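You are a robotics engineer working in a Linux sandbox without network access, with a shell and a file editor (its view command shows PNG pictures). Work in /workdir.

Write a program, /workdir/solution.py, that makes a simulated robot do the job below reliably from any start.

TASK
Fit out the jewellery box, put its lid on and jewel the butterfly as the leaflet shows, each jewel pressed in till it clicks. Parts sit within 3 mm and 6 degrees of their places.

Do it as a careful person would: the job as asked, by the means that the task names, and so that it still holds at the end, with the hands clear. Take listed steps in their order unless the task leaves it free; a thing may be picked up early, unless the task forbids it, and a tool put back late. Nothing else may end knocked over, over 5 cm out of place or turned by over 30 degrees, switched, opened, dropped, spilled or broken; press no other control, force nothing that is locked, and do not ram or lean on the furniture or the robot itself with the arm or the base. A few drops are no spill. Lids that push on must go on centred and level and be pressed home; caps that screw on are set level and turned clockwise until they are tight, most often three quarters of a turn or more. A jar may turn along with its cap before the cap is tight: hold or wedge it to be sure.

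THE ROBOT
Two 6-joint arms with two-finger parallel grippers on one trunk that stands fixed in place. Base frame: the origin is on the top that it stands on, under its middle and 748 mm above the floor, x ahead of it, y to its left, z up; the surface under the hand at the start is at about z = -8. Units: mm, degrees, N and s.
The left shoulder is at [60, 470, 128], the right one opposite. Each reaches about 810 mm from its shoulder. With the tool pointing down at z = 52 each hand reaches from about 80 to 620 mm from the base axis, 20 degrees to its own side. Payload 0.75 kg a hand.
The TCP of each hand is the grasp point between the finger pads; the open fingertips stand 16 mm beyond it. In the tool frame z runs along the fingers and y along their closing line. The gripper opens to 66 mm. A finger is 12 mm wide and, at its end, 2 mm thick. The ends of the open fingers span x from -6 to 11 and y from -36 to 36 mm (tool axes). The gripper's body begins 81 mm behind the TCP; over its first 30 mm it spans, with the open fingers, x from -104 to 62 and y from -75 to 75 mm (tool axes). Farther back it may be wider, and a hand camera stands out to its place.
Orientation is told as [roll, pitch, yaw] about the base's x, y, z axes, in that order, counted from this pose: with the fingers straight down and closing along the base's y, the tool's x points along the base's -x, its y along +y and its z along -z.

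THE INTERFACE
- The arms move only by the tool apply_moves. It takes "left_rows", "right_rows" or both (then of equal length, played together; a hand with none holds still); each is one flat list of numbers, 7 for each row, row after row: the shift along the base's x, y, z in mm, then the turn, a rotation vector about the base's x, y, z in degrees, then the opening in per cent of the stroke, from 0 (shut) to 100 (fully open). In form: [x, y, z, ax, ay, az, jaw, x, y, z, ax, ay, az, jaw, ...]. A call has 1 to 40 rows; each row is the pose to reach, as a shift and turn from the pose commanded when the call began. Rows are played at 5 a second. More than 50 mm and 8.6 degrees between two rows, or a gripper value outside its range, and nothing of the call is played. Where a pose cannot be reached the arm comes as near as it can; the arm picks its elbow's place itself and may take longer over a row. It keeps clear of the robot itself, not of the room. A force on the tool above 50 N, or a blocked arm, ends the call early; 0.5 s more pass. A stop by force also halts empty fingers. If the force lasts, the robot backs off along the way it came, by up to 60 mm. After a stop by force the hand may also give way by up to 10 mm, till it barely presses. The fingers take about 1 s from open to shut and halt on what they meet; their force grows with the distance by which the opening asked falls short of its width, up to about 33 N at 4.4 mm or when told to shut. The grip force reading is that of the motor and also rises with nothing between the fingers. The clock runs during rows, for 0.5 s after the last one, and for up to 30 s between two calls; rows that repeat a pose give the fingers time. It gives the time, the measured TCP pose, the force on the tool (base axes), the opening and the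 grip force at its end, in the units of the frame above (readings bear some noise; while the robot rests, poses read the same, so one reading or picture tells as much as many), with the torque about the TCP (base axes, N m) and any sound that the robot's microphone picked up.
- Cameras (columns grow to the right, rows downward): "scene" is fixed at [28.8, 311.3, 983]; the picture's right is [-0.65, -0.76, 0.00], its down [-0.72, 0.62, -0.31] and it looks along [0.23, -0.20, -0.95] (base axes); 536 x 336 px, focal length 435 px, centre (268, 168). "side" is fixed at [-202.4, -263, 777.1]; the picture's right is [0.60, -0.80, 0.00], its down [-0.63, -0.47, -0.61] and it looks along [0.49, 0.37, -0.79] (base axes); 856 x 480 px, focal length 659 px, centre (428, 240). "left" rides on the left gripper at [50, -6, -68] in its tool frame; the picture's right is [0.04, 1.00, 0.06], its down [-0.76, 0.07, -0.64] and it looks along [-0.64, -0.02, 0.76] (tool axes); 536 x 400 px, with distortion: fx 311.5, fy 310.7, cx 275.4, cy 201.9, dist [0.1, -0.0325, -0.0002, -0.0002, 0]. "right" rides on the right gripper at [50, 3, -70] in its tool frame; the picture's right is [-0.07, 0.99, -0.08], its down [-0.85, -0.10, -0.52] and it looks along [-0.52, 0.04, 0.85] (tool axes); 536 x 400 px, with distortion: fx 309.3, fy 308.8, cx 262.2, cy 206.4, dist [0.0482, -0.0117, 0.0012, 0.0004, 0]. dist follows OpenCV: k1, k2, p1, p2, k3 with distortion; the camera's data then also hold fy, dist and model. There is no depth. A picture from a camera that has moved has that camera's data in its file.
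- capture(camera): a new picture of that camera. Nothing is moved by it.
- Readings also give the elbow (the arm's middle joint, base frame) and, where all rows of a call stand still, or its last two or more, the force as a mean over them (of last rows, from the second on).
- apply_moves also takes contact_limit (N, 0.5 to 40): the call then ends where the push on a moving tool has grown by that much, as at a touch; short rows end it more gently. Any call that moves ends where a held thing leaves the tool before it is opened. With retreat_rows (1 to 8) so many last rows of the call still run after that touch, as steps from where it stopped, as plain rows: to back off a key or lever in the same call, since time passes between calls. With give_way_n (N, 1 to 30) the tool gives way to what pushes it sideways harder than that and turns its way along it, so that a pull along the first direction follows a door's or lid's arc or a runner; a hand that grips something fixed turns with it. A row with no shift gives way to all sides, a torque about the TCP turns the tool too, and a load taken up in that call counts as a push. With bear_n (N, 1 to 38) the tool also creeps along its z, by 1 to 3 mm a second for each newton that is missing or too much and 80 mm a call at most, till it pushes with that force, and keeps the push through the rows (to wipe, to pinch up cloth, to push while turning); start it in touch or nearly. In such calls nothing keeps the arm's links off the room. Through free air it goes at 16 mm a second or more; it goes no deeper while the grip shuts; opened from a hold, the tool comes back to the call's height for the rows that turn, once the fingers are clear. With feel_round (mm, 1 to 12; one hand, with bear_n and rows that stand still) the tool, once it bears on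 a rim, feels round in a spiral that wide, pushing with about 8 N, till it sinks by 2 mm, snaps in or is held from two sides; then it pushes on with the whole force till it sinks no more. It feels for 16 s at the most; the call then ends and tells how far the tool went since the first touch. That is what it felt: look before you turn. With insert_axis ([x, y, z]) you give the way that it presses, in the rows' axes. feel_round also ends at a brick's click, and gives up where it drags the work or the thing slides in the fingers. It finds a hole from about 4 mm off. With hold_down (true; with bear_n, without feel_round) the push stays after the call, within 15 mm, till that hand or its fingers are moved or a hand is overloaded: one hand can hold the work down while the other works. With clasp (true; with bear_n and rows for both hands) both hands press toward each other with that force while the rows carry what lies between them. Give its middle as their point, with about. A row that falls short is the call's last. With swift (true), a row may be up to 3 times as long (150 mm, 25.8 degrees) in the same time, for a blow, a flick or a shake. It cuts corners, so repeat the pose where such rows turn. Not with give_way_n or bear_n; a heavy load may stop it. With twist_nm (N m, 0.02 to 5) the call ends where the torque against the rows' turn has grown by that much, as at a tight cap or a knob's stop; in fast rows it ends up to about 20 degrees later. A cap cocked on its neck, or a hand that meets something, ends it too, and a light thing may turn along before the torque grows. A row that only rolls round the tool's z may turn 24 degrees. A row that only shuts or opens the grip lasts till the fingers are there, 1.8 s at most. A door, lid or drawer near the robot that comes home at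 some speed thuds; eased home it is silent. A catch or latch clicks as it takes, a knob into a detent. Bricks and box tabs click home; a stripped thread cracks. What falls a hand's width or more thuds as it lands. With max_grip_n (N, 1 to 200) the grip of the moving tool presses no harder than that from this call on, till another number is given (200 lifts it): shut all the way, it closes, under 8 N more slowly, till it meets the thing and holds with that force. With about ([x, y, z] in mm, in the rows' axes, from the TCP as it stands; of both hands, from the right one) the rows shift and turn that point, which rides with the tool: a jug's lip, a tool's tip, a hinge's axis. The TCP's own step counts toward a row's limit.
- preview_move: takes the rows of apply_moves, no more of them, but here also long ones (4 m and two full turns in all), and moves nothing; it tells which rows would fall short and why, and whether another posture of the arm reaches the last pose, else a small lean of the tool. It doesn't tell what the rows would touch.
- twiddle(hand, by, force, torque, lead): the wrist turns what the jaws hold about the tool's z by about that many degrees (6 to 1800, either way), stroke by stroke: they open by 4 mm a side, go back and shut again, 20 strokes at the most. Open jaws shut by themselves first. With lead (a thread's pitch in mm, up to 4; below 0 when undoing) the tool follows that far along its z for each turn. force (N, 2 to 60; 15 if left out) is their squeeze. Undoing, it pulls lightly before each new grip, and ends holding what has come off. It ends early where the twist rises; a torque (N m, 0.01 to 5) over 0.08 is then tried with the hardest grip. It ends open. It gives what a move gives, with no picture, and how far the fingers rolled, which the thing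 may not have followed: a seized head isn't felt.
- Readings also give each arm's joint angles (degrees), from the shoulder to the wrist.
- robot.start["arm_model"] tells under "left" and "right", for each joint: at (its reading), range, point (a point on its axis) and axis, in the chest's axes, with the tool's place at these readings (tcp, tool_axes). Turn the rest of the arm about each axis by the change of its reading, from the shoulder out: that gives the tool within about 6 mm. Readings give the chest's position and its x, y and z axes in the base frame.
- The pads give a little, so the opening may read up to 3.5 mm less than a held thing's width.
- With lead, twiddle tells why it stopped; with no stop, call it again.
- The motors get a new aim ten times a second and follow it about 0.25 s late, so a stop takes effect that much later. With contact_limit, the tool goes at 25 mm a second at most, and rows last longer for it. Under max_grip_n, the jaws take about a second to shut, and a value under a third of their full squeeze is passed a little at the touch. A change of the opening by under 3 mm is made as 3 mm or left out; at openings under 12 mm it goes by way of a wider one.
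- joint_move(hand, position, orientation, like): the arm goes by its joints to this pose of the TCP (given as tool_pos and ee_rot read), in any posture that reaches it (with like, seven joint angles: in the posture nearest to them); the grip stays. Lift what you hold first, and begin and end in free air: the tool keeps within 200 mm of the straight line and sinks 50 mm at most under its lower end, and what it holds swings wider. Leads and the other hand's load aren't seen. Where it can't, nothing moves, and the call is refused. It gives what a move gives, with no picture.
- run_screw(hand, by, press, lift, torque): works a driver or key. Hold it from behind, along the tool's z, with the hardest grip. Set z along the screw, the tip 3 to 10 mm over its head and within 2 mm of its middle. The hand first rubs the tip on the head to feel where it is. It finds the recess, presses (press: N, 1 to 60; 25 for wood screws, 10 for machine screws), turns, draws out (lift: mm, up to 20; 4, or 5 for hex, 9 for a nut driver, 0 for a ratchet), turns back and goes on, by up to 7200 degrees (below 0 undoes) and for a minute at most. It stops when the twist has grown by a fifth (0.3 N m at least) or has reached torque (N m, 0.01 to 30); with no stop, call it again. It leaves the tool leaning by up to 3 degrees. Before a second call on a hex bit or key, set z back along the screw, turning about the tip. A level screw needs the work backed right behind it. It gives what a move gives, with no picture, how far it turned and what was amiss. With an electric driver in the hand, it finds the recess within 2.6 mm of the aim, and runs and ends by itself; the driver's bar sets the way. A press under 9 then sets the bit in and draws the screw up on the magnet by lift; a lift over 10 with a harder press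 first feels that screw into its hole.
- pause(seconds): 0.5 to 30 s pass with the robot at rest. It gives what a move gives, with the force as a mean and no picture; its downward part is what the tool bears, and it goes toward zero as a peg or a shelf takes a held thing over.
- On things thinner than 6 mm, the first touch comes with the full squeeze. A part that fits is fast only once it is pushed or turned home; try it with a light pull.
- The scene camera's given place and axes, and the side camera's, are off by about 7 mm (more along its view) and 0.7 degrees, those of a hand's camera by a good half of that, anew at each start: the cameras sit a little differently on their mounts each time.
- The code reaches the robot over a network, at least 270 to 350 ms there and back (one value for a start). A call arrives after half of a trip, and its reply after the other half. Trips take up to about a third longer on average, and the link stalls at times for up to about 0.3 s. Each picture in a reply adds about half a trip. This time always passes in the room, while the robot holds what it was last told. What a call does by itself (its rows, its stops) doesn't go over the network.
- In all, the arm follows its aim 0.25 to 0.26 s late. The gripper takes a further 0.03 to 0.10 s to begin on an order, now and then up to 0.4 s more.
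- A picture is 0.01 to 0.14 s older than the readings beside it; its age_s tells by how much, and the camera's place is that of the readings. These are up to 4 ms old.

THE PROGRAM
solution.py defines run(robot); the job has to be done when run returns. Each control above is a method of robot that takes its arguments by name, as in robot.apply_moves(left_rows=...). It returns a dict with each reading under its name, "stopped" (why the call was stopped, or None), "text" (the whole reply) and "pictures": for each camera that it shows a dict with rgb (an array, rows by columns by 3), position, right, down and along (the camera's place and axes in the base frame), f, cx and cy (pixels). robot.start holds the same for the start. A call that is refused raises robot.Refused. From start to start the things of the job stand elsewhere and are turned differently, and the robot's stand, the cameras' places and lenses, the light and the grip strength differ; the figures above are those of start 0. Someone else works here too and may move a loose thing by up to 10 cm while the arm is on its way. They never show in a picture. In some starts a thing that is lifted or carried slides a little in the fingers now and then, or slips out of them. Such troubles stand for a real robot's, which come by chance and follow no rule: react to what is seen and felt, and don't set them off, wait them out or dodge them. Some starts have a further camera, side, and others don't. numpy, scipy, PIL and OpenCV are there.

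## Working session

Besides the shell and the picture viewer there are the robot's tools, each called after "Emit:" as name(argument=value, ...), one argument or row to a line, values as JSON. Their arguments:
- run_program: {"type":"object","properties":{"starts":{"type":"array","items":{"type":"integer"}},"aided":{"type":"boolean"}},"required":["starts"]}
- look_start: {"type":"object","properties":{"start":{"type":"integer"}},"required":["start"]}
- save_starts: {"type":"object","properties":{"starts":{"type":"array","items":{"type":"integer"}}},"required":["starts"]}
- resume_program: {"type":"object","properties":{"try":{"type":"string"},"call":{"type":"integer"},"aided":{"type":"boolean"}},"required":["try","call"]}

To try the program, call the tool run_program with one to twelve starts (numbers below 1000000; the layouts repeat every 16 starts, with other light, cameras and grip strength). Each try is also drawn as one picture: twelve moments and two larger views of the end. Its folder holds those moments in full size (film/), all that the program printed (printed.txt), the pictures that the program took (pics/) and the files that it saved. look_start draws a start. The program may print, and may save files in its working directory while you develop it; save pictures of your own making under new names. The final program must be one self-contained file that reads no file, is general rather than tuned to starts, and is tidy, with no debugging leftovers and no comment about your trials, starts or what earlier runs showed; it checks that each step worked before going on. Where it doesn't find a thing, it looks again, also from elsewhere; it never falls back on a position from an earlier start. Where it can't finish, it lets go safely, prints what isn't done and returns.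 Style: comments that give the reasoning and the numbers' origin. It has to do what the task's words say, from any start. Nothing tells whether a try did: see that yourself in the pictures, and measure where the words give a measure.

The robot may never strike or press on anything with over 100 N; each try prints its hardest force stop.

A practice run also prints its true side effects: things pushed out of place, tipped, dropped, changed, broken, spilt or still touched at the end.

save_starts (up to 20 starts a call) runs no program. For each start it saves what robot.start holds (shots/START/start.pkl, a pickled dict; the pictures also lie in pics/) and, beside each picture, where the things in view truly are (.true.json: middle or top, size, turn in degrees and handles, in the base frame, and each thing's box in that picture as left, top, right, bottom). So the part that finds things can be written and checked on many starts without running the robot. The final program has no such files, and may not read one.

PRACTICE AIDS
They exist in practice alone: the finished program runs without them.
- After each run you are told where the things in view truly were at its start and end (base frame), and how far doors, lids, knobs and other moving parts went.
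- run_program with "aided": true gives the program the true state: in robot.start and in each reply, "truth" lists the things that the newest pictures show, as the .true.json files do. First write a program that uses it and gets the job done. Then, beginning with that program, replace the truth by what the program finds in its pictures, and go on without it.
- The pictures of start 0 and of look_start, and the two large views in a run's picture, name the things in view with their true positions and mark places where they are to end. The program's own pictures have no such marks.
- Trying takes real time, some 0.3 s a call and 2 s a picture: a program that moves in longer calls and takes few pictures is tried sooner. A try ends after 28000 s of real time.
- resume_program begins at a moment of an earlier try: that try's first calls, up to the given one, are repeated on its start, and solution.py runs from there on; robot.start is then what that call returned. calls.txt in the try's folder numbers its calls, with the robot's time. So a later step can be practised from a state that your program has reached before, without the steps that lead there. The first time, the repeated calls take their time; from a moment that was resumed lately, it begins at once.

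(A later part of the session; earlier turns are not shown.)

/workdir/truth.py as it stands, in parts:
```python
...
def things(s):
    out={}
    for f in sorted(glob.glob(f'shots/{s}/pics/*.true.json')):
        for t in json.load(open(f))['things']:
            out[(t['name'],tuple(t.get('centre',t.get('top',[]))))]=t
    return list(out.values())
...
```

```bash
cd /workdir && ls && cat build.py && wc -l src/*
```

```text
an1.py
an2.py
base0.py
box0.pkl
box0.py
build.py
cal0.pkl
cal0.py
cal1.py
du.py
fing0.py
kin0.py
lid0.pkl
lid0.py
lidtex.npy
mont.py
mounts.pkl
pics
runs
shots
sol.py
solution.py
src
start0
t_scan.py
truth.py
v
wing0.py
import glob,sys
src='\n'.join(open(f).read().rstrip('\n')+'\n' for f in sorted(glob.glob('src/*.py')))
open('sol.py','w').write(src)
extra=''.join('\n\n'+open(f).read() for f in sys.argv[1:])
open('solution.py','w').write(src+extra)
   89 src/10_geometry.py
  198 src/20_arm.py
  230 src/30_view.py
   79 src/40_shapes.py
  596 total
```

```bash
cd /workdir && cat src/10_geometry.py src/20_arm.py
```

```text
import itertools

import cv2
import numpy as np
from scipy.interpolate import CubicSpline
from scipy.optimize import least_squares
from scipy.spatial.transform import Rotation

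# ---------------------------------------------------------------------------------------------
# Geometry. Lengths are in mm and angles in degrees; a pose is a 4 x 4 matrix.
# ---------------------------------------------------------------------------------------------

X, Y, Z = np.eye(3)


def unit(v):
    v = np.asarray(v, float)
    return v / np.maximum(np.linalg.norm(v, axis=-1, keepdims=True), 1e-9)


def norm(v):
    return np.linalg.norm(v, axis=-1)


def wrap(angle, period=360.0):
    return (angle + period / 2) % period - period / 2


def rot_y(angle):
    c, s = np.cos(np.radians(angle)), np.sin(np.radians(angle))
    return np.array([[c, 0, s], [0, 1, 0], [-s, 0, c]])


def rot_z(angle):
    c, s = np.cos(np.radians(angle)), np.sin(np.radians(angle))
    return np.array([[c, -s, 0], [s, c, 0], [0, 0, 1]])


def rot(vector):
    return cv2.Rodrigues(np.radians(np.asarray(vector, float)))[0]


def rot_vector(R):
    return Rotation.from_matrix(R).as_rotvec(degrees=True)


def pose(position=(0, 0, 0), R=np.eye(3)):
    T = np.eye(4)
    T[:3, :3], T[:3, 3] = R, position
    return T


def inverse(T):
    return pose(-T[:3, :3].T @ T[:3, 3], T[:3, :3].T)


def apply(T, points):
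    return np.asarray(points, float) @ T[:3, :3].T + T[:3, 3]


def shifted(T, shift):
    return pose(T[:3, 3] + shift, T[:3, :3])


def twist_pose(twist):
    """The pose for a shift and a rotation vector, six numbers."""
    return pose(twist[:3], rot(twist[3:]))


def pose_twist(T):
    return np.r_[T[:3, 3], rot_vector(T[:3, :3])]


def heading(vector):
    return np.degrees(np.arctan2(vector[1], vector[0]))


def angle_between(a, b):
    return np.degrees(np.arccos(np.clip(unit(a) @ unit(b), -1, 1)))


def grid(xs, ys, zs=(0,)):
    return np.array(list(itertools.product(xs, ys, zs)), float)


def ring(radius, count, z=0.0):
    a = np.arange(count) * 2 * np.pi / count
    return np.c_[radius * np.cos(a), radius * np.sin(a), np.full(count, z)]


# ---------------------------------------------------------------------------------------------
# The arms.
# ---------------------------------------------------------------------------------------------

class Trouble(Exception):
    """A step went wrong. Whoever catches this looks again and starts the step afresh."""


FINGERS_DOWN = np.diag([-1.0, 1.0, -1.0])
STROKE = 66.0
JOINTS = [0, 1, 3, 4, 5, 6]              # the third of the seven joint readings is a dummy
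ELBOW_BEND = 11.23                       # the upper arm leans forward by this at zero (from arm_model)
# From stepping each joint to and fro: how far it rests from its command (the middle and half the
# width of its friction band), and its stiffness in N m per degree.
DROOP = np.array([0.0, 0.8, 0.45, 0.0, -0.1, 0.0])
PLAY = np.array([0.15, 0.6, 0.35, 0.18, 0.27, 0.15])
STIFFNESS = np.array([1.0, 3.4, 3.4, 0.6, 1.0, 0.2])


class Arm:
    """One arm: its kinematics, its errors, and moves that make up for its friction."""

    def __init__(self, robot, name):
        self.robot, self.name = robot, name
        model = robot.start["arm_model"][name]
        points = np.array(model["point"])
        self.side = np.sign(model["axis"][0][2])                 # the left arm is the mirror image
        self.shoulder = points[1] + robot.start["chest position"]
        self.upper, self.fore = norm(points[3] - points[1]), norm(points[5] - points[3])
        self.hand = norm(model["tcp"] - points[5])
        self.limits = np.array(model["range"])[JOINTS]
        self.errors = np.zeros(15)       # zero errors of the joints, shift of the base, twist of the hand
        self.droop = DROOP.copy()
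        self.opening = STROKE
        self.sounds = ""
        self.read(robot.start)
        self.aim = self.q - DROOP
        self.mount = inverse(self.chain(self.q)[0]) @ View(robot.start["pictures"][name]).pose

    def chain(self, q):
        """The tool's pose as the motors tell it, with a point on each joint's axis and that axis."""
        waist = rot_z(self.side * q[0])
        elbow = self.shoulder + (waist @ rot_y(q[1] + ELBOW_BEND))[:, 2] * self.upper
        fore = waist @ rot_y(q[1] + q[2]) @ rot_z(self.side * q[3])
        wrist = elbow + fore[:, 2] * self.fore
        tool = fore @ rot_y(q[4]) @ rot_z(self.side * q[5])
        axes = [self.side * Z, waist[:, 1], waist[:, 1], self.side * fore[:, 2], fore[:, 1], self.side * tool[:, 2]]
        return pose(wrist + tool[:, 2] * self.hand, tool), [self.shoulder] * 2 + [elbow] + [wrist] * 3, axes

    def unchain(self, T):
        """The joints for such a pose, elbow up and wrist bent down. Out of reach, the arm is straight."""
        wrist = T[:3, 3] - T[:3, 2] * self.hand - self.shoulder
        cosine = np.clip((wrist @ wrist - self.upper ** 2 - self.fore ** 2) / (2 * self.upper * self.fore), -1, 1)
        bend = np.arccos(cosine)
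        lean = np.arctan2(norm(wrist[:2]), wrist[2]) - np.arctan2(self.fore * np.sin(bend),
                                                                 self.upper + self.fore * cosine)
        M = (rot_z(heading(wrist)) @ rot_y(np.degrees(lean + bend))).T @ T[:3, :3]
        return np.array([self.side * heading(wrist), np.degrees(lean) - ELBOW_BEND, np.degrees(bend) + ELBOW_BEND,
                         self.side * heading(M[:, 2]), angle_between(M[:, 2], Z),
                         self.side * heading((-M[2, 0], M[2, 1]))])

    def tool(self, q=None, errors=None):
        """Where the fingers truly are at these joint readings."""
        errors = self.errors if errors is None else errors
        T = self.chain((self.q if q is None else q) + errors[:6])[0]
        return shifted(T, errors[6:9]) @ twist_pose(errors[9:])

    def joints_for(self, T):
        return self.unchain(shifted(T @ inverse(twist_pose(self.errors[9:])), -self.errors[6:9])) - self.errors[:6]

    def margin(self, T):
        """By how many degrees this pose is clear of the joints' limits; below zero it is out of reach."""
        q = self.joints_for(T)
        own_base = (norm((T[:3, 3] - self.shoulder)[:2]) - 170) / 3
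        # A nearly straight elbow or wrist makes small moves of the tool into large ones of the joints.
        return min((q - self.limits[:, 0]).min() - 2, (self.limits[:, 1] - q).min() - 2,
                   q[2] - ELBOW_BEND - 22, q[4] - 20, own_base)

    def read(self, reply):
        turn = Rotation.from_euler("xyz", reply[self.name + "_ee_rot"], degrees=True).as_matrix()
        self.q = self.unchain(pose(reply[self.name + "_tool_pos"], turn @ FINGERS_DOWN))
        self.gap = reply[self.name + "_finger_gap"]
        self.reply = reply

    def rehome(self, T):
        """Go to a pose in free air by an absolute command, so that the commanded pose is known."""
        self.aim = self.joints_for(T) - DROOP
        T = self.chain(self.aim)[0]
        turn = Rotation.from_matrix(T[:3, :3] @ FINGERS_DOWN).as_euler("xyz", degrees=True)
        self.read(self.robot.joint_move(hand=self.name, position=T[:3, 3].tolist(), orientation=turn.tolist(),
                                        like=np.insert(self.aim, 2, 0).tolist()))
        self.droop = DROOP.copy()

    def play(self, aims, **options):
        """Command these joint angles one after the other, a row each (more where a step is too long)."""
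        steps, last = [], self.aim
        for aim in aims:
            twist = pose_twist(inverse(self.chain(last)[0]) @ self.chain(aim)[0])
            count = int(max(norm(twist[:3]) / 46, norm(twist[3:]) / 8.2)) + 1
            steps += list(np.linspace(last, aim, count + 1)[1:])
            last = aim
        for first in range(0, len(steps), 40):
            start, rows = self.chain(self.aim)[0], []
            for aim in steps[first:first + 40]:
                T = self.chain(aim)[0]
                rows += [*(T - start)[:3, 3], *rot_vector(T[:3, :3] @ start[:3, :3].T), 100 * self.opening / STROKE]
            reply = self.robot.apply_moves(**{self.name + "_rows": [float(v) for v in rows]}, **options)
            self.read(reply)
            self.aim = aim
            if reply["stopped"]:
                self.aim = self.q - self.droop
                raise Trouble(f"the {self.name} arm was stopped: {reply['stopped']}")

    def follow(self, path):
        """Lead the joints along a path. Each is commanded ahead by its friction, the way it is going."""
        before, way, aims = self.q, np.zeros(6), []
        for last, q in zip([self.q] + list(path), path):
            way = np.where(np.abs(q - last) > 0.03, np.sign(q - last), way)
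            aims.append(np.where(way == 0, self.aim, q - self.droop + way * PLAY))
        self.play(aims + aims[-1:])
        # A joint that has moved rests at the near end of its band, one that stuck somewhere within it.
        lag = self.q - self.aim
        moved = np.clip((self.q - before) * way / 1.5, 0, 0.7)
        self.droop = np.clip(self.droop + moved * (lag + way * PLAY - self.droop), lag - PLAY, lag + PLAY)

    def swing(self, T):
        """A long move in free air, joint by joint, slowing toward its end."""
        goal = self.joints_for(T)
        poses = [self.tool(q) for q in np.linspace(self.q, goal, 9)]
        twists = np.array([pose_twist(inverse(a) @ b) for a, b in zip(poses, poses[1:])])
        count = int(8 * max(norm(twists[:, :3]).max() / 40, norm(twists[:, 3:]).max() / 7.9)) + 1
        shares = np.r_[np.arange(count) + 0.5, count - 0.1, count] / count
        self.follow([self.q + (goal - self.q) * share for share in shares])

    def glide(self, T, step=12.0):
        """A straight move of about so many mm a row, slowing toward its end."""
        start = self.tool()
        twist = pose_twist(inverse(start) @ T)
        count = int(max(norm(twist[:3]) / step, norm(twist[3:]) / 5)) + 1
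        shares = np.r_[np.arange(count) + 0.6, count] / count
        self.follow([self.joints_for(start @ twist_pose(twist * share)) for share in shares])

    def settle(self, T, sideways=0.5, height=1.0):
        """Creep onto a pose. The big joints slip by a millimetre at a time, so the wrist does the last bit."""
        tip = Z * 16
        for _ in range(8):
            miss = apply(T, tip) - apply(self.tool(), tip)
            turn = norm(pose_twist(inverse(self.tool()) @ T)[3:])
            if abs(miss[2]) > height or norm(miss[:2]) > 2.0 + sideways or turn > 1.0:
                self.follow([self.joints_for(T)])
            elif norm(miss[:2]) > sideways:
                effect = np.array([apply(self.tool(self.q + e), tip) for e in np.eye(6)[3:5]]) - apply(self.tool(), tip)
                self.follow([self.q + np.r_[0, 0, 0, np.linalg.lstsq(effect.T, miss * [1, 1, 0], rcond=None)[0], 0]])
            else:
                return

    def jaws(self, opening, **options):
        self.opening = min(opening, STROKE)
        self.play([self.aim] * 2, **options)

    def yielding(self, force):
        """By how much the commands have to lead the joints for the fingertips to push with this force."""
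        T, points, axes = self.chain(self.q + self.errors[:6])
        return np.cross(axes, apply(T, Z * 16) - points) @ force / 1000 / STIFFNESS

    def look(self):
        view = View(self.robot.capture(camera=self.name)["pictures"][self.name])
        view.arm, view.q, view.gap = self, self.q, self.gap
        self.register(view)
        return view

    def register(self, view):
        """Give a picture of this hand its true pose, and blank the fingers out."""
        view.pose = self.tool(view.q) @ self.mount
        view.free[:] = 1
        # Behind the outline a finger swells into its carriage, which fills the picture's corner.
        outline = np.vstack([(24, 90, -38), (22, 40, -38), FINGER, (-32, 8, -64), (-32, 150, -64)]) + Y * view.gap / 2
        for points in (outline, outline * MIRROR_Y):
            chain = line_edges(points, spacing=1.0, closed=True)[0]
            pixels = view.pixels(apply(inverse(self.mount), chain)).round().astype(np.int32)
            cv2.fillPoly(view.free, [pixels], 0)
            cv2.polylines(view.free, [pixels], True, 0, 5)

    def fit_mount(self, views):
        """Find the camera's true place on the hand from the fingers' outline; it errs most along its view."""
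        targets = [(view, lambda eye, gap=view.gap: finger_edges(gap),
                    lambda twist: inverse(self.mount @ twist_pose(twist))) for view in views]
        for view in views:
            view.free[:] = 1
        spread = np.diag([3, 3, 6, 0.3, 0.3, 0.3]) ** 2
        best = max((fit_edges(targets, spread, (32, 16, 8, 4, 2), np.r_[start, 0, 0, 0])
                    for start in grid((-3, 3), (0,), (-10, 0, 10))), key=lambda fit: fit.found)
        if best.share < 0.6:
            raise Trouble(f"the {self.name} camera does not see its fingers")
        self.mount = self.mount @ twist_pose(best.values)
        for view in views:
            self.register(view)
```

```bash
cd /workdir && cat src/30_view.py src/40_shapes.py
```

```text
# ---------------------------------------------------------------------------------------------
# Pictures, and fitting the edges of a known shape to them.
# ---------------------------------------------------------------------------------------------

# Kinds of edge, and the mix of red, green and blue that shows each.
ANY, BRIGHTER, REDDER, BLUER = range(4)
CONTRASTS = np.array([[0, 0, 0], [0.33, 0.33, 0.33], [0.9, -0.7, 0], [-0.6, 0, 0.9]])


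class View:
    """A picture with its lens, and the best guess of where the camera was."""

    def __init__(self, picture):
        self.rgb = np.asarray(picture["rgb"], np.float32)
        self.focal = np.array([picture["f"], picture.get("fy", picture["f"])])
        # The given centre counts from the picture's corner, OpenCV from the first pixel's middle.
        self.centre = np.array([picture["cx"], picture["cy"]]) - 0.5
        self.dist = np.array(picture.get("dist", np.zeros(5)), float)
        axes = np.array([picture["right"], picture["down"], picture["along"]]).T
        self.pose = pose(picture["position"], Rotation.from_matrix(axes).as_matrix())
        self.free = np.ones(self.rgb.shape[:2], np.uint8)      # 0 where the hand hides the room

    def pixels(self, points):
        """Where points of the camera's frame appear; those far out of sight land off the picture."""
        depth = np.maximum(points[..., 2], 1.0)
        x, y = points[..., 0] / depth, points[..., 1] / depth
        k1, k2, p1, p2 = self.dist[:4]
        r2 = np.minimum(x * x + y * y, 2.0)
        bend = 1 + k1 * r2 + k2 * r2 * r2 + 2 * np.clip(p1 * y + p2 * x, -0.05, 0.05)
        return np.stack([x * bend + p2 * r2, y * bend + p1 * r2], -1) * self.focal + self.centre

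    def project(self, points):
        return self.pixels(apply(inverse(self.pose), points))

    def rays(self, pixels):
        lens = np.array([[self.focal[0], 0, self.centre[0]], [0, self.focal[1], self.centre[1]], [0, 0, 1]])
        flat = cv2.undistortPoints(np.array(pixels, float).reshape(-1, 1, 2), lens, self.dist)[:, 0]
        return unit(np.c_[flat, np.ones(len(flat))] @ self.pose[:3, :3].T)

    def on_plane(self, pixels, z):
        rays, eye = self.rays(pixels), self.pose[:3, 3]
        return eye + rays * ((z - eye[2]) / np.minimum(rays[:, 2:], -1e-3))

    def shows(self, pixels):
        return sample(self.free, pixels, cv2.INTER_NEAREST) > 0


def sample(image, pixels, how=cv2.INTER_LINEAR):
    """The image's values at an array of pixel positions; 0 outside it."""
    where = np.asarray(pixels, np.float32)
    shape = where.shape[:-1] + image.shape[2:]
    if where.size == 0:
        return np.zeros(shape, image.dtype)
    where = np.clip(where, -99, 9999).reshape(len(where) if where.ndim > 2 else 1, -1, 2)
    return cv2.remap(image, where, None, how).reshape(shape)


def edge_candidates(view, pixels, normals, signs, reach):
    """The steps in colour along each normal: (offsets in pixels, strengths from 0 to 1).

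    A sign tells what has to rise along the normal (or, with a minus, to fall).
    """
    offsets = np.arange(-reach - 1.5, reach + 1.6, 0.5)
    line = pixels[:, None] + offsets[:, None] * normals[:, None]
    beside = normals[:, None, ::-1] * [1, -1]
    profile = sum(sample(view.rgb, line + k * beside, cv2.INTER_CUBIC) for k in (-1, 0, 1)) / 3
    step = profile[:, 3:] - profile[:, :-3]
    # Dark wood shows only faint steps, so they are measured against the brightness there.
    step /= np.sqrt(cv2.blur(profile.mean(2), (15, 1))[:, 1:-2, None].clip(0) + 20)
    size = np.einsum("nkc,nc->nk", step, CONTRASTS[np.abs(signs)] * np.sign(signs)[:, None])
    size = np.where(signs[:, None] == ANY, norm(step) / np.sqrt(3), size)
    seen = view.shows(line)
    before, here, after = size[:, :-2], size[:, 1:-1], size[:, 2:]
    peak = (here > before) & (here >= after) & (here > 0.25) & seen[:, :-5] & seen[:, 5:]
    fine = 0.25 * (before - after) / np.minimum(before - 2 * here + after, -1e-6)
    strength = np.where(peak, here ** 2 / (here ** 2 + 1.0), 0)
    best = np.argsort(-strength, axis=1)[:, :5]
    return (np.take_along_axis(offsets[2:-3] + 0.25 + fine * peak, best, 1),
            np.take_along_axis(strength, best, 1))


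class Fit:
    """What fit_edges found: the values, how well the pictures fix them, and the share of edges seen."""

    def __init__(self, values, information, found, sought):
        self.values, self.information, self.found = values, information, found
        self.share = found / max(sought, 1)


def fit_edges(targets, covariance, reaches, start=None):
    """Adjust some values till the edges of shapes fall on steps in the pictures.

    A target is (view, edges, place): place(values) is the shape's pose in the camera's frame, and
    edges(eye) gives the points, directions and signs of the edges that an eye at that point of the
    shape's frame sees. The values are expected near zero, with that covariance. Every point is drawn
    to all steps near it, softly; the reach (pixels) and the softness shrink from round to round.
    """
    prior = np.linalg.inv(covariance)
    count = len(prior)
    values = np.zeros(count) if start is None else np.array(start, float)
    information, found, sought = np.zeros_like(prior), 0, 0
    for reach in reaches:
        rows, offsets, strengths = [], [], []
        for view, edges, place in targets:
            T = place(values)
            points, directions, signs = edges(inverse(T)[:3, 3])
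            pixels = view.pixels(apply(T, points))
            along = view.pixels(apply(T, points + 0.1 * directions)) - pixels
            normals = unit(along)[:, ::-1] * [1, -1]
            keep = view.shows(pixels - 2 * normals) & view.shows(pixels + 2 * normals)
            if keep.sum() < 3:
                continue
            points, pixels, normals = points[keep], pixels[keep], normals[keep]
            moves = [view.pixels(apply(place(values + 0.01 * e), points)) - pixels for e in np.eye(count)]
            rows.append(np.einsum("kni,ni->nk", np.array(moves), normals) / 0.01)
            offset, strength = edge_candidates(view, pixels, normals, signs[keep], reach)
            offsets.append(offset)
            strengths.append(strength)
        if not rows:
            return Fit(values, np.zeros_like(prior), 0, 0)
        rows, offsets, strengths = np.vstack(rows), np.vstack(offsets), np.vstack(strengths)
        change = np.zeros(count)
        for softness in np.geomspace(reach / 2, reach / 4, 8):
            miss = offsets - (rows @ change)[:, None]
            pull = strengths * np.exp(-0.5 * (miss / softness) ** 2)
            pull /= pull.sum(1, keepdims=True) + 0.3
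            # Neighbouring points err together, so each counts as if it were a pixel or more off.
            pull /= max(softness, 1.0) ** 2
            information = rows.T @ (rows * pull.sum(1, keepdims=True))
            change = np.linalg.solve(information + prior, rows.T @ (pull * offsets).sum(1) - prior @ values)
        values = values + change
        hits = (np.abs(offsets - (rows @ change)[:, None]) < 1.0) & (strengths > 0.1)
        found, sought = hits.any(1).sum(), len(rows)
    return Fit(values, information, found, sought)


def line_edges(corners, sign=0, spacing=4.0, closed=False):
    """Edge points along a chain of corners. Sign 1: brighter on the left of the way, as it is seen."""
    corners = np.array(corners, float)
    points, directions = [], []
    for a, b in zip(corners, np.roll(corners, -1, 0) if closed else corners[1:]):
        count = max(1, round(norm(b - a) / spacing))
        points += [a + (b - a) * (k + 0.5) / count for k in range(count)]
        directions += [unit(b - a)] * count
    return np.array(points), np.array(directions), np.full(len(points), sign)


def rectangle_edges(half_x, half_y, z, sign=0, spacing=4.0):
    corners = [(half_x, half_y, z), (-half_x, half_y, z), (-half_x, -half_y, z), (half_x, -half_y, z)]
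    return line_edges(corners, sign, spacing, closed=True)


def circle_edges(centre, radius, count, sign=0):
    spokes = ring(1, count)
    return np.asarray(centre) + radius * spokes, np.cross(Z, spokes), np.full(count, sign)


def join(*edges):
    return tuple(np.concatenate(part) for part in zip(*edges))


def select(edges, keep):
    return tuple(part[keep] for part in edges)


def unhidden(edges, eye, blocks):
    """Those edge points that no block (lowest corner, highest corner) hides from the eye."""
    points = edges[0]
    ray = eye - points + 1e-9
    keep = np.ones(len(points), bool)
    for low, high in blocks:
        a, b = (np.add(low, 0.1) - points) / ray, (np.add(high, -0.1) - points) / ray
        keep &= np.minimum(a, b).max(1).clip(0) > np.maximum(a, b).min(1)
    return select(edges, keep)


def top_down(view, middle, z, cell, count):
    """The picture as it lies on a level plane: count x count cells, indexed [x, y], and which are seen."""
    steps = (np.arange(count) - (count - 1) / 2) * cell
    x, y = np.meshgrid(middle[0] + steps, middle[1] + steps, indexing="ij")
    pixels = view.project(np.stack([x, y, np.full(x.shape, z)], -1))
    return sample(view.rgb, pixels), view.shows(pixels)


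def scan(views, edges, middle, radius, yaws, cell, count=3):
    """The best few level poses of a shape around a point, by how well its level edges meet steps.

    Gives (score, pose) pairs. The shape's origin stays at the point's height.
    """
    points, directions, signs = select(edges, np.abs(edges[1][:, 2]) < 0.01)
    half, rim = int(radius / cell), int(norm(points[:, :2]).max() / cell) + 2
    size, width = 2 * (half + rim) + 1, 2 * half + 1
    fields = {}
    for z, kind in set(zip(points[:, 2], np.abs(signs))):
        field = 0
        for view in views:
            rgb, seen = top_down(view, middle, middle[2] + z, cell / 2, 2 * size)
            rgb = cv2.GaussianBlur(rgb, (0, 0), 0.8)
            slope = cv2.Sobel(rgb, -1, 0, 1, scale=0.25) + 1j * cv2.Sobel(rgb, -1, 1, 0, scale=0.25)
            slope /= np.sqrt(rgb.mean(2, keepdims=True) + 20)
            # A step's direction as a complex number; squared where it may go either way.
            slope = (slope ** 2).mean(2) if kind == ANY else slope @ CONTRASTS[kind]
            field = field + slope / (np.abs(slope) + 0.7) * cv2.erode(seen.astype(np.uint8), np.ones((7, 7)))
        field = cv2.GaussianBlur(np.dstack([field.real, field.imag]).astype(np.float32), (0, 0), 1.2)
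        fields[z, kind] = cv2.split(cv2.resize(field, (size, size), interpolation=cv2.INTER_AREA))
    scores = np.zeros((len(yaws), width, width), np.float32)
    for score, yaw in zip(scores, yaws):
        corners = (points @ rot_z(yaw).T / cell).round().astype(int) + rim
        inward = directions @ rot_z(yaw + 90).T @ [1, 1j, 0]
        weights = np.where(signs == ANY, inward ** 2, inward * np.sign(signs)).astype(np.complex64)
        for (i, j, _), z, sign, weight in zip(corners, points[:, 2], signs, weights):
            real, imaginary = fields[z, abs(sign)]
            score += weight.real * real[i:i + width, j:j + width] + weight.imag * imaginary[i:i + width, j:j + width]
    scores /= len(points) * len(views)
    found = []
    for _ in range(count):
        k, i, j = np.unravel_index(scores.argmax(), scores.shape)
        found.append((scores[k, i, j], pose(np.add(middle, ((i - half) * cell, (j - half) * cell, 0)), rot_z(yaws[k]))))
        scores[max(k - 3, 0):k + 4, max(i - 3, 0):i + 4, max(j - 3, 0):j + 4] = -1
    return found


def fit_pose(views, edges, T, spread, reaches, starts=((0, 0, 0),)):
    """Refine a shape's pose. Spread: how far it may be off along and about its own axes."""
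    targets = [(view, edges, lambda twist, seen=inverse(view.pose) @ T: seen @ twist_pose(twist)) for view in views]
    fit = max((fit_edges(targets, np.diag(np.square(spread)), reaches, np.r_[start, 0, 0, 0]) for start in starts),
              key=lambda fit: fit.found)
    fit.pose = T @ twist_pose(fit.values)
    return fit

# ---------------------------------------------------------------------------------------------
# The kit. Its sizes are measured from rectified hand-camera pictures of the parts.
# ---------------------------------------------------------------------------------------------

# Box: origin under its middle, x along it, the clasp toward -y. Pairs of ribs form 5 mm slots.
BOX_X, BOX_Y, BOX_TOP, WALL, FLOOR, SLOT_X = 90.0, 65.0, 50.0, 8.0, 9.0, 29.3
INNER_X, INNER_Y = BOX_X - WALL, BOX_Y - WALL
BOX_BLOCKS = [((-BOX_X, -BOX_Y, 0), (BOX_X, -INNER_Y, BOX_TOP)), ((-BOX_X, INNER_Y, 0), (BOX_X, BOX_Y, BOX_TOP)),
              ((-BOX_X, -BOX_Y, 0), (-INNER_X, BOX_Y, BOX_TOP)), ((INNER_X, -BOX_Y, 0), (BOX_X, BOX_Y, BOX_TOP)),
              ((-BOX_X, -BOX_Y, 0), (BOX_X, BOX_Y, FLOOR))]

# Lid: origin in the middle of the wings' face, the head toward +y. The body is its handle.
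LID_HOLES = np.array([(side * x, y, 0) for x, y in ((30, 20), (26, -16), (58, 10), (62, 38), (50, -34))
                      for side in (1, -1)], float)
HOLE_RADIUS = 3.85
HANDLE_BLOCK = ((-9, -36, 0), (9, 30, 23))
# A right wing: a point inside it, and the outline's distance from there at every 10 degrees.
WINGS = [((46, 26), [36.7, 38.3, 40.7, 44.0, 47.2, 45.6, 40.0, 35.3, 31.9, 29.5, 27.7, 26.5,
                     25.8, 25.5, 25.9, 26.9, 28.4, 30.4, 33.0, 36.0, 38.2, 41.5, 40.6, 35.8,
                     31.2, 28.9, 27.8, 27.6, 28.4, 30.1, 32.8, 35.0, 36.0, 35.7, 35.5, 35.9]),
         ((39, -27), [31.9, 30.7, 29.7, 28.1, 26.5, 24.8, 23.6, 23.1, 23.1, 23.7, 25.0, 27.2,
                      31.7, 36.1, 37.7, 33.4, 30.8, 29.4, 26.7, 24.5, 22.7, 21.7, 21.1, 21.2,
                      21.7, 22.9, 24.5, 26.5, 29.0, 31.6, 34.6, 36.4, 36.4, 35.9, 35.1, 33.6])]

# Board on which the parts come: origin under its middle; it has loose holes for the jewels' pegs.
BOARD_X, BOARD_Y, BOARD_TOP = 102.0, 92.0, 11.0
BOARD_HOLES = grid((-84, -42, 0, 42, 84), (-72, -30), (BOARD_TOP,))

# Outline of the +y finger as its camera sees it (tool frame, jaws shut): back, tip, inner edge.
FINGER = np.array([(17.8, 25.5, -37.8), (7.0, 1.5, 16.1), (6.9, 0.1, 16.1), (-2.9, 0, 15.85), (-24.7, 6.1, -44.1)])
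MIRROR_X, MIRROR_Y = np.array([-1, 1, 1]), np.array([1, -1, 1])


def with_mirror_image(edges, mirror):
    return join(edges, (edges[0] * mirror, -edges[1] * mirror, edges[2]))


def finger_edges(gap):
    return with_mirror_image(line_edges(FINGER + Y * gap / 2, -BRIGHTER, 1.5), MIRROR_Y)


def outer_rim_edges(eye, z):
    """The outer top edge of box or lid: against its own darker side where that shows, else the mat."""
    points, directions, _ = rectangle_edges(BOX_X, BOX_Y, z)
    side_shows = ((eye - points) * np.cross(directions, Z)).sum(1) > 0
    return points, directions, np.where(side_shows, BRIGHTER, REDDER)


def box_edges(eye):
    # The rim is rounded off, so its face looks 0.4 mm wider than the wall.
    edges = [outer_rim_edges(eye, BOX_TOP), rectangle_edges(INNER_X - 0.4, INNER_Y - 0.4, BOX_TOP),
             rectangle_edges(INNER_X, INNER_Y, FLOOR, BRIGHTER), rectangle_edges(BOX_X, BOX_Y, 0, REDDER, 8)]
    edges += [line_edges([corner, corner + Z * BOX_TOP]) for corner in grid((-BOX_X, BOX_X), (-BOX_Y, BOX_Y))]
    return unhidden(join(*edges), eye, BOX_BLOCKS)


def wing_edges():
    edges = []
    for middle, radii in WINGS:
        outline = CubicSpline(np.arange(37) * 10, radii + radii[:1], bc_type="periodic")
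        points = ring(1, 72) * outline(np.arange(72) * 5)[:, None] + (*middle, 0)
        directions = unit(np.roll(points, -1, 0) - np.roll(points, 1, 0))
        # Close to the body the wings run into each other and have no outline.
        keep = (points[:, 0] > 13) & ((np.abs(points[:, 1]) > 5) | (points[:, 0] > 44))
        edges.append(select((points, directions, np.full(72, BRIGHTER)), keep))
    return with_mirror_image(join(*edges), MIRROR_X)


BUTTERFLY = join(wing_edges(), *[circle_edges(hole, HOLE_RADIUS, 12, -BRIGHTER) for hole in LID_HOLES])


def lid_edges(eye):
    return unhidden(BUTTERFLY, eye, [HANDLE_BLOCK])


def board_edges(eye):
    return join(rectangle_edges(BOARD_X, BOARD_Y, BOARD_TOP),
                *[circle_edges(hole, HOLE_RADIUS, 12, -BRIGHTER) for hole in BOARD_HOLES])
```

View /workdir/start0/pics/000_side.png

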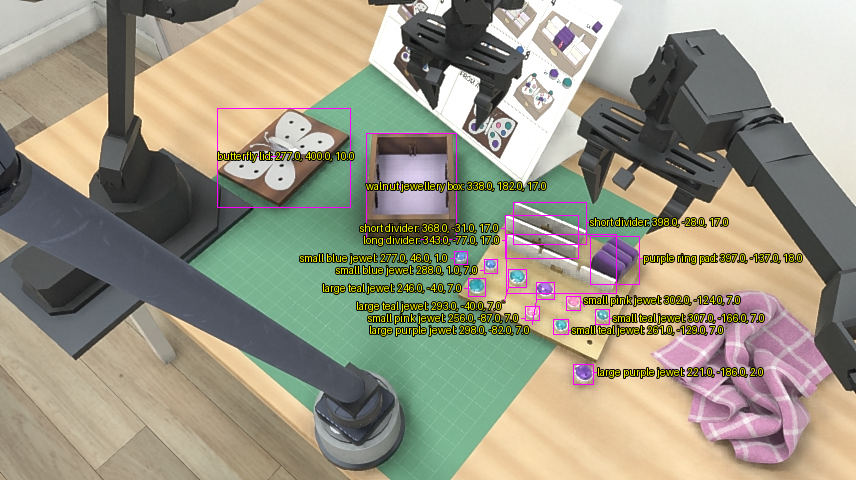

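```bash
cd /workdir && cat truth.py du.py cal1.py mont.py && python3 -c "
from truth import *
import json
for t in things(0): print(t)
" | head -40; ls runs runs/007_start1
```

```text
import json,glob
def things(s):
    out={}
    for f in sorted(glob.glob(f'shots/{s}/pics/*.true.json')):
        for t in json.load(open(f))['things']:
            out[(t['name'],tuple(t.get('centre',t.get('top',[]))))]=t
    return list(out.values())
if __name__=='__main__':
  import pickle
  for s in range(20):
    d=pickle.load(open(f'shots/{s}/start.pkl','rb'))
    print('==',s,list(d['pictures']),d['left_tool_pos'],d['right_tool_pos'],d['arm_model']['left']['point'][1],d['arm_model']['right']['point'][1],d['chest position'])
    for t in things(s):
        if 'jewel ' in t['name']+' ' : continue
        print('   ',t['name'],t['centre'],t['size'],t['yaw'],t['tilt'],t['foot_top_z'],{k:v for k,v in t.items() if k not in('name','centre','size','yaw','tilt','foot_top_z','box')} or '')
    print('   ','; '.join(f"{t['name'][:-6]} {[int(v) for v in t['centre']]}{'' if t['tilt']==0 else ' TILT %d'%t['tilt']}" for t in things(s) if 'jewel ' in t['name']+' '))
import pickle,cv2,numpy as np
np.set_printoptions(precision=2,suppress=True,linewidth=200)
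def load(r): return pickle.load(open(f'runs/{r}/log.pkl','rb'))
def sheet(ims,cols,out='v/a.png',scale=1,labels=None):
    o=[]
    for i,im in enumerate(ims):
        im=np.ascontiguousarray(np.clip(im,0,255).astype(np.uint8))
        if im.ndim==2: im=np.dstack([im]*3)
        if scale!=1: im=cv2.resize(im,None,fx=scale,fy=scale,interpolation=cv2.INTER_CUBIC if scale>1 else cv2.INTER_AREA)
        im=im.copy(); cv2.putText(im,str(labels[i] if labels is not None else i),(3,14),0,0.45,(255,0,0),1); o.append(im)
    H=max(i.shape[0] for i in o); W=max(i.shape[1] for i in o)
    o=[np.pad(i,((0,H-i.shape[0]),(0,W-i.shape[1]),(0,0))) for i in o]
    while len(o)%cols: o.append(o[0]*0)
    cv2.imwrite(out,np.vstack([np.hstack(o[i:i+cols]) for i in range(0,len(o),cols)])[...,::-1])
from du import *; from sol import *; import kin0; from base0 import rpy
O=pickle.load(open('cal0.pkl','rb')); MM=pickle.load(open('mounts.pkl','rb'))
def feats(h,q):
    p,R,P,A=kin0.fk(h,q,True); com=[(P[1]+P[2])/2,(P[2]+P[3])/2,P[3]+R[:,2]*80]; m=[.8,.75,.9]
    tq=lambda j,k0:sum(np.cross(com[k]-P[j],[0,0,-9.81*m[k]])@A[j] for k in range(k0,3))/1000
    return np.array([0,tq(1,0),tq(2,1),tq(3,2),tq(4,2),0])
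for run,s in(('007_start1',1),('007_start12',12)):
  for h in('left','right'):
    D=[d for d in O if d['run']==run and d['h']==h][1:]; M=MM[2*s+(h=='right')]
    tags=sorted({d['tag'] for d in D})
    for d in D:
        d['q']=kin0.ik(h,d['r'][h+'_tool_pos'],rpy(d['r'][h+'_ee_rot'])); d['g']=feats(h,d['q']); d['sg']=np.sign(kin0.joints(d['r'],h)-kin0.joints(d['rprev'],h))
        d['L']=np.linalg.cholesky(np.linalg.inv(np.linalg.inv(d['info'])*2+np.diag([.3,.3,.3,.1,.1,.1])**2)).T
    for name,sig in (('off+mount',[5]*6+[0]*12+[1,1,1,.3,.3,.3]+[0]*6),('off+shift+mount',[5]*6+[30]*3+[0]*9+[1,1,1,.3,.3,.3]+[0]*6),('off+flex+shift+mount',[5]*6+[30]*3+[0]*3+[1]*6+[1,1,1,.3,.3,.3]+[0]*6),('+lash',[5]*6+[30]*3+[0]*3+[1]*6+[1,1,1,.3,.3,.3]+[.5]*6)):
        sig=np.array(sig+[.5,.5,1.5,.4]*3,float)
        def errs(x):
            x=x*sig; out=[]
            for d in D:
                p,R=kin0.fk(h,d['q']+x[:6]+x[12:18]*d['g']+x[24:30]*d['sg']); C=twist_pose(x[6:12])@pose(p,R)@M@twist_pose(x[18:24])
                y=x[30+4*tags.index(d['tag']):][:4]; W=d['W']@pose(y[:3],rot_z(y[3]))
                out.append(pose_twist(inverse(d['T'])@inverse(C)@W))
            return np.array(out)
        r=least_squares(lambda x:np.r_[np.concatenate([d['L']@e for d,e in zip(D,errs(x))]),x],np.zeros(42),method='lm',max_nfev=400)
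        e=errs(r.x); x=r.x*sig; print(run,name,round(r.cost),np.sqrt((e**2).mean(0)))
        if 'shift' in name or 'lash' in name: print('    ',x[:6],x[6:9],x[13:17],x[18:24],x[24:30])
    if s==111: print(np.hstack([e[i::3][:14] for i in range(3)]).round(1))
import sys,cv2,numpy as np,glob,os
# usage: mont.py out cols scale rot files...
out,cols,scale,rot=sys.argv[1],int(sys.argv[2]),float(sys.argv[3]),int(sys.argv[4])
ims=[]
for f in sys.argv[5:]:
    im=cv2.imread(f)
    if rot: im=im[::-1,::-1].copy()
    if ims: im=cv2.resize(im,ims[0].shape[1::-1],interpolation=cv2.INTER_CUBIC if scale>=1 else cv2.INTER_AREA)
    else: im=cv2.resize(im,None,fx=scale,fy=scale,interpolation=cv2.INTER_CUBIC if scale>=1 else cv2.INTER_AREA)
    cv2.putText(im,os.path.basename(f)[:-4],(3,14),0,0.5,(0,0,255),1)
    ims.append(im)
while len(ims)%cols: ims.append(ims[0]*0)
cv2.imwrite(out,np.vstack([np.hstack(ims[i:i+cols]) for i in range(0,len(ims),cols)]))
{'name': 'walnut jewellery box', 'centre': [338.0, 182.0, 17.0], 'size': [180.0, 130.0, 50.0], 'yaw': -143.0, 'tilt': 0, 'foot_top_z': [-8.0, 42.0], 'box': [366, 133, 456, 239]}
{'name': 'butterfly lid', 'centre': [277.0, 400.0, 10.0], 'size': [180.0, 130.0, 37.0], 'yaw': 4.0, 'tilt': 0, 'foot_top_z': [-8.0, 29.0], 'box': [217, 108, 350, 207]}
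{'name': 'long divider', 'centre': [343.0, -77.0, 17.0], 'size': [161.0, 4.0, 28.0], 'yaw': 97.0, 'tilt': 0, 'foot_top_z': [3.0, 31.0], 'box': [506, 234, 616, 293]}
{'name': 'short divider', 'centre': [368.0, -31.0, 17.0], 'size': [111.0, 4.0, 28.0], 'yaw': 97.0, 'tilt': 0, 'foot_top_z': [3.0, 31.0], 'box': [505, 215, 578, 258]}
{'name': 'short divider', 'centre': [398.0, -28.0, 17.0], 'size': [111.0, 4.0, 28.0], 'yaw': 97.0, 'tilt': 0, 'foot_top_z': [3.0, 31.0], 'box': [513, 202, 586, 244]}
{'name': 'purple ring pad', 'centre': [397.0, -137.0, 18.0], 'size': [45.0, 50.0, 31.0], 'yaw': -96.0, 'tilt': 0, 'foot_top_z': [3.0, 34.0], 'box': [590, 236, 639, 284]}
{'name': 'large teal jewel', 'centre': [246.0, -4.0, 7.0], 'size': [24.0, 24.0, 21.0], 'yaw': 81.0, 'tilt': 0, 'foot_top_z': [-3.0, 18.0], 'box': [468, 278, 485, 296]}
{'name': 'large teal jewel', 'centre': [293.0, -40.0, 7.0], 'size': [24.0, 24.0, 21.0], 'yaw': 119.0, 'tilt': 0, 'foot_top_z': [-3.0, 18.0], 'box': [508, 269, 526, 287]}
{'name': 'small pink jewel', 'centre': [302.0, -124.0, 7.0], 'size': [18.0, 18.0, 20.0], 'yaw': -120.0, 'tilt': 0, 'foot_top_z': [-3.0, 16.0], 'box': [566, 296, 580, 310]}
{'name': 'small pink jewel', 'centre': [256.0, -87.0, 7.0], 'size': [18.0, 18.0, 20.0], 'yaw': -37.0, 'tilt': 0, 'foot_top_z': [-3.0, 16.0], 'box': [525, 306, 539, 320]}
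{'name': 'small blue jewel', 'centre': [277.0, 46.0, 1.0], 'size': [18.0, 18.0, 20.0], 'yaw': -121.0, 'tilt': 0, 'foot_top_z': [-8.0, 11.0], 'box': [454, 251, 467, 264]}
{'name': 'small blue jewel', 'centre': [288.0, 1.0, 7.0], 'size': [18.0, 18.0, 20.0], 'yaw': -81.0, 'tilt': 0, 'foot_top_z': [-3.0, 16.0], 'box': [484, 259, 497, 273]}
{'name': 'large purple jewel', 'centre': [221.0, -186.0, 2.0], 'size': [24.0, 24.0, 21.0], 'yaw': 109.0, 'tilt': 0, 'foot_top_z': [-8.0, 12.0], 'box': [573, 364, 593, 384]}
{'name': 'large purple jewel', 'centre': [298.0, -82.0, 7.0], 'size': [24.0, 24.0, 21.0], 'yaw': -164.0, 'tilt': 0, 'foot_top_z': [-3.0, 18.0], 'box': [536, 282, 554, 299]}
{'name': 'small teal jewel', 'centre': [261.0, -129.0, 7.0], 'size': [18.0, 18.0, 20.0], 'yaw': -123.0, 'tilt': 0, 'foot_top_z': [-3.0, 16.0], 'box': [553, 319, 568, 334]}
{'name': 'small teal jewel', 'centre': [307.0, -166.0, 7.0], 'size': [18.0, 18.0, 20.0], 'yaw': -96.0, 'tilt': 0, 'foot_top_z': [-3.0, 16.0], 'box': [595, 309, 609, 324]}
runs:
002_start6
003_start0
004_start0
004_start2
005_start0
005_start2
006_start2
007_start1
007_start12

runs/007_start1:
calls.txt
film
film.png
log.pkl
pics
printed.txt
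solution.py
```

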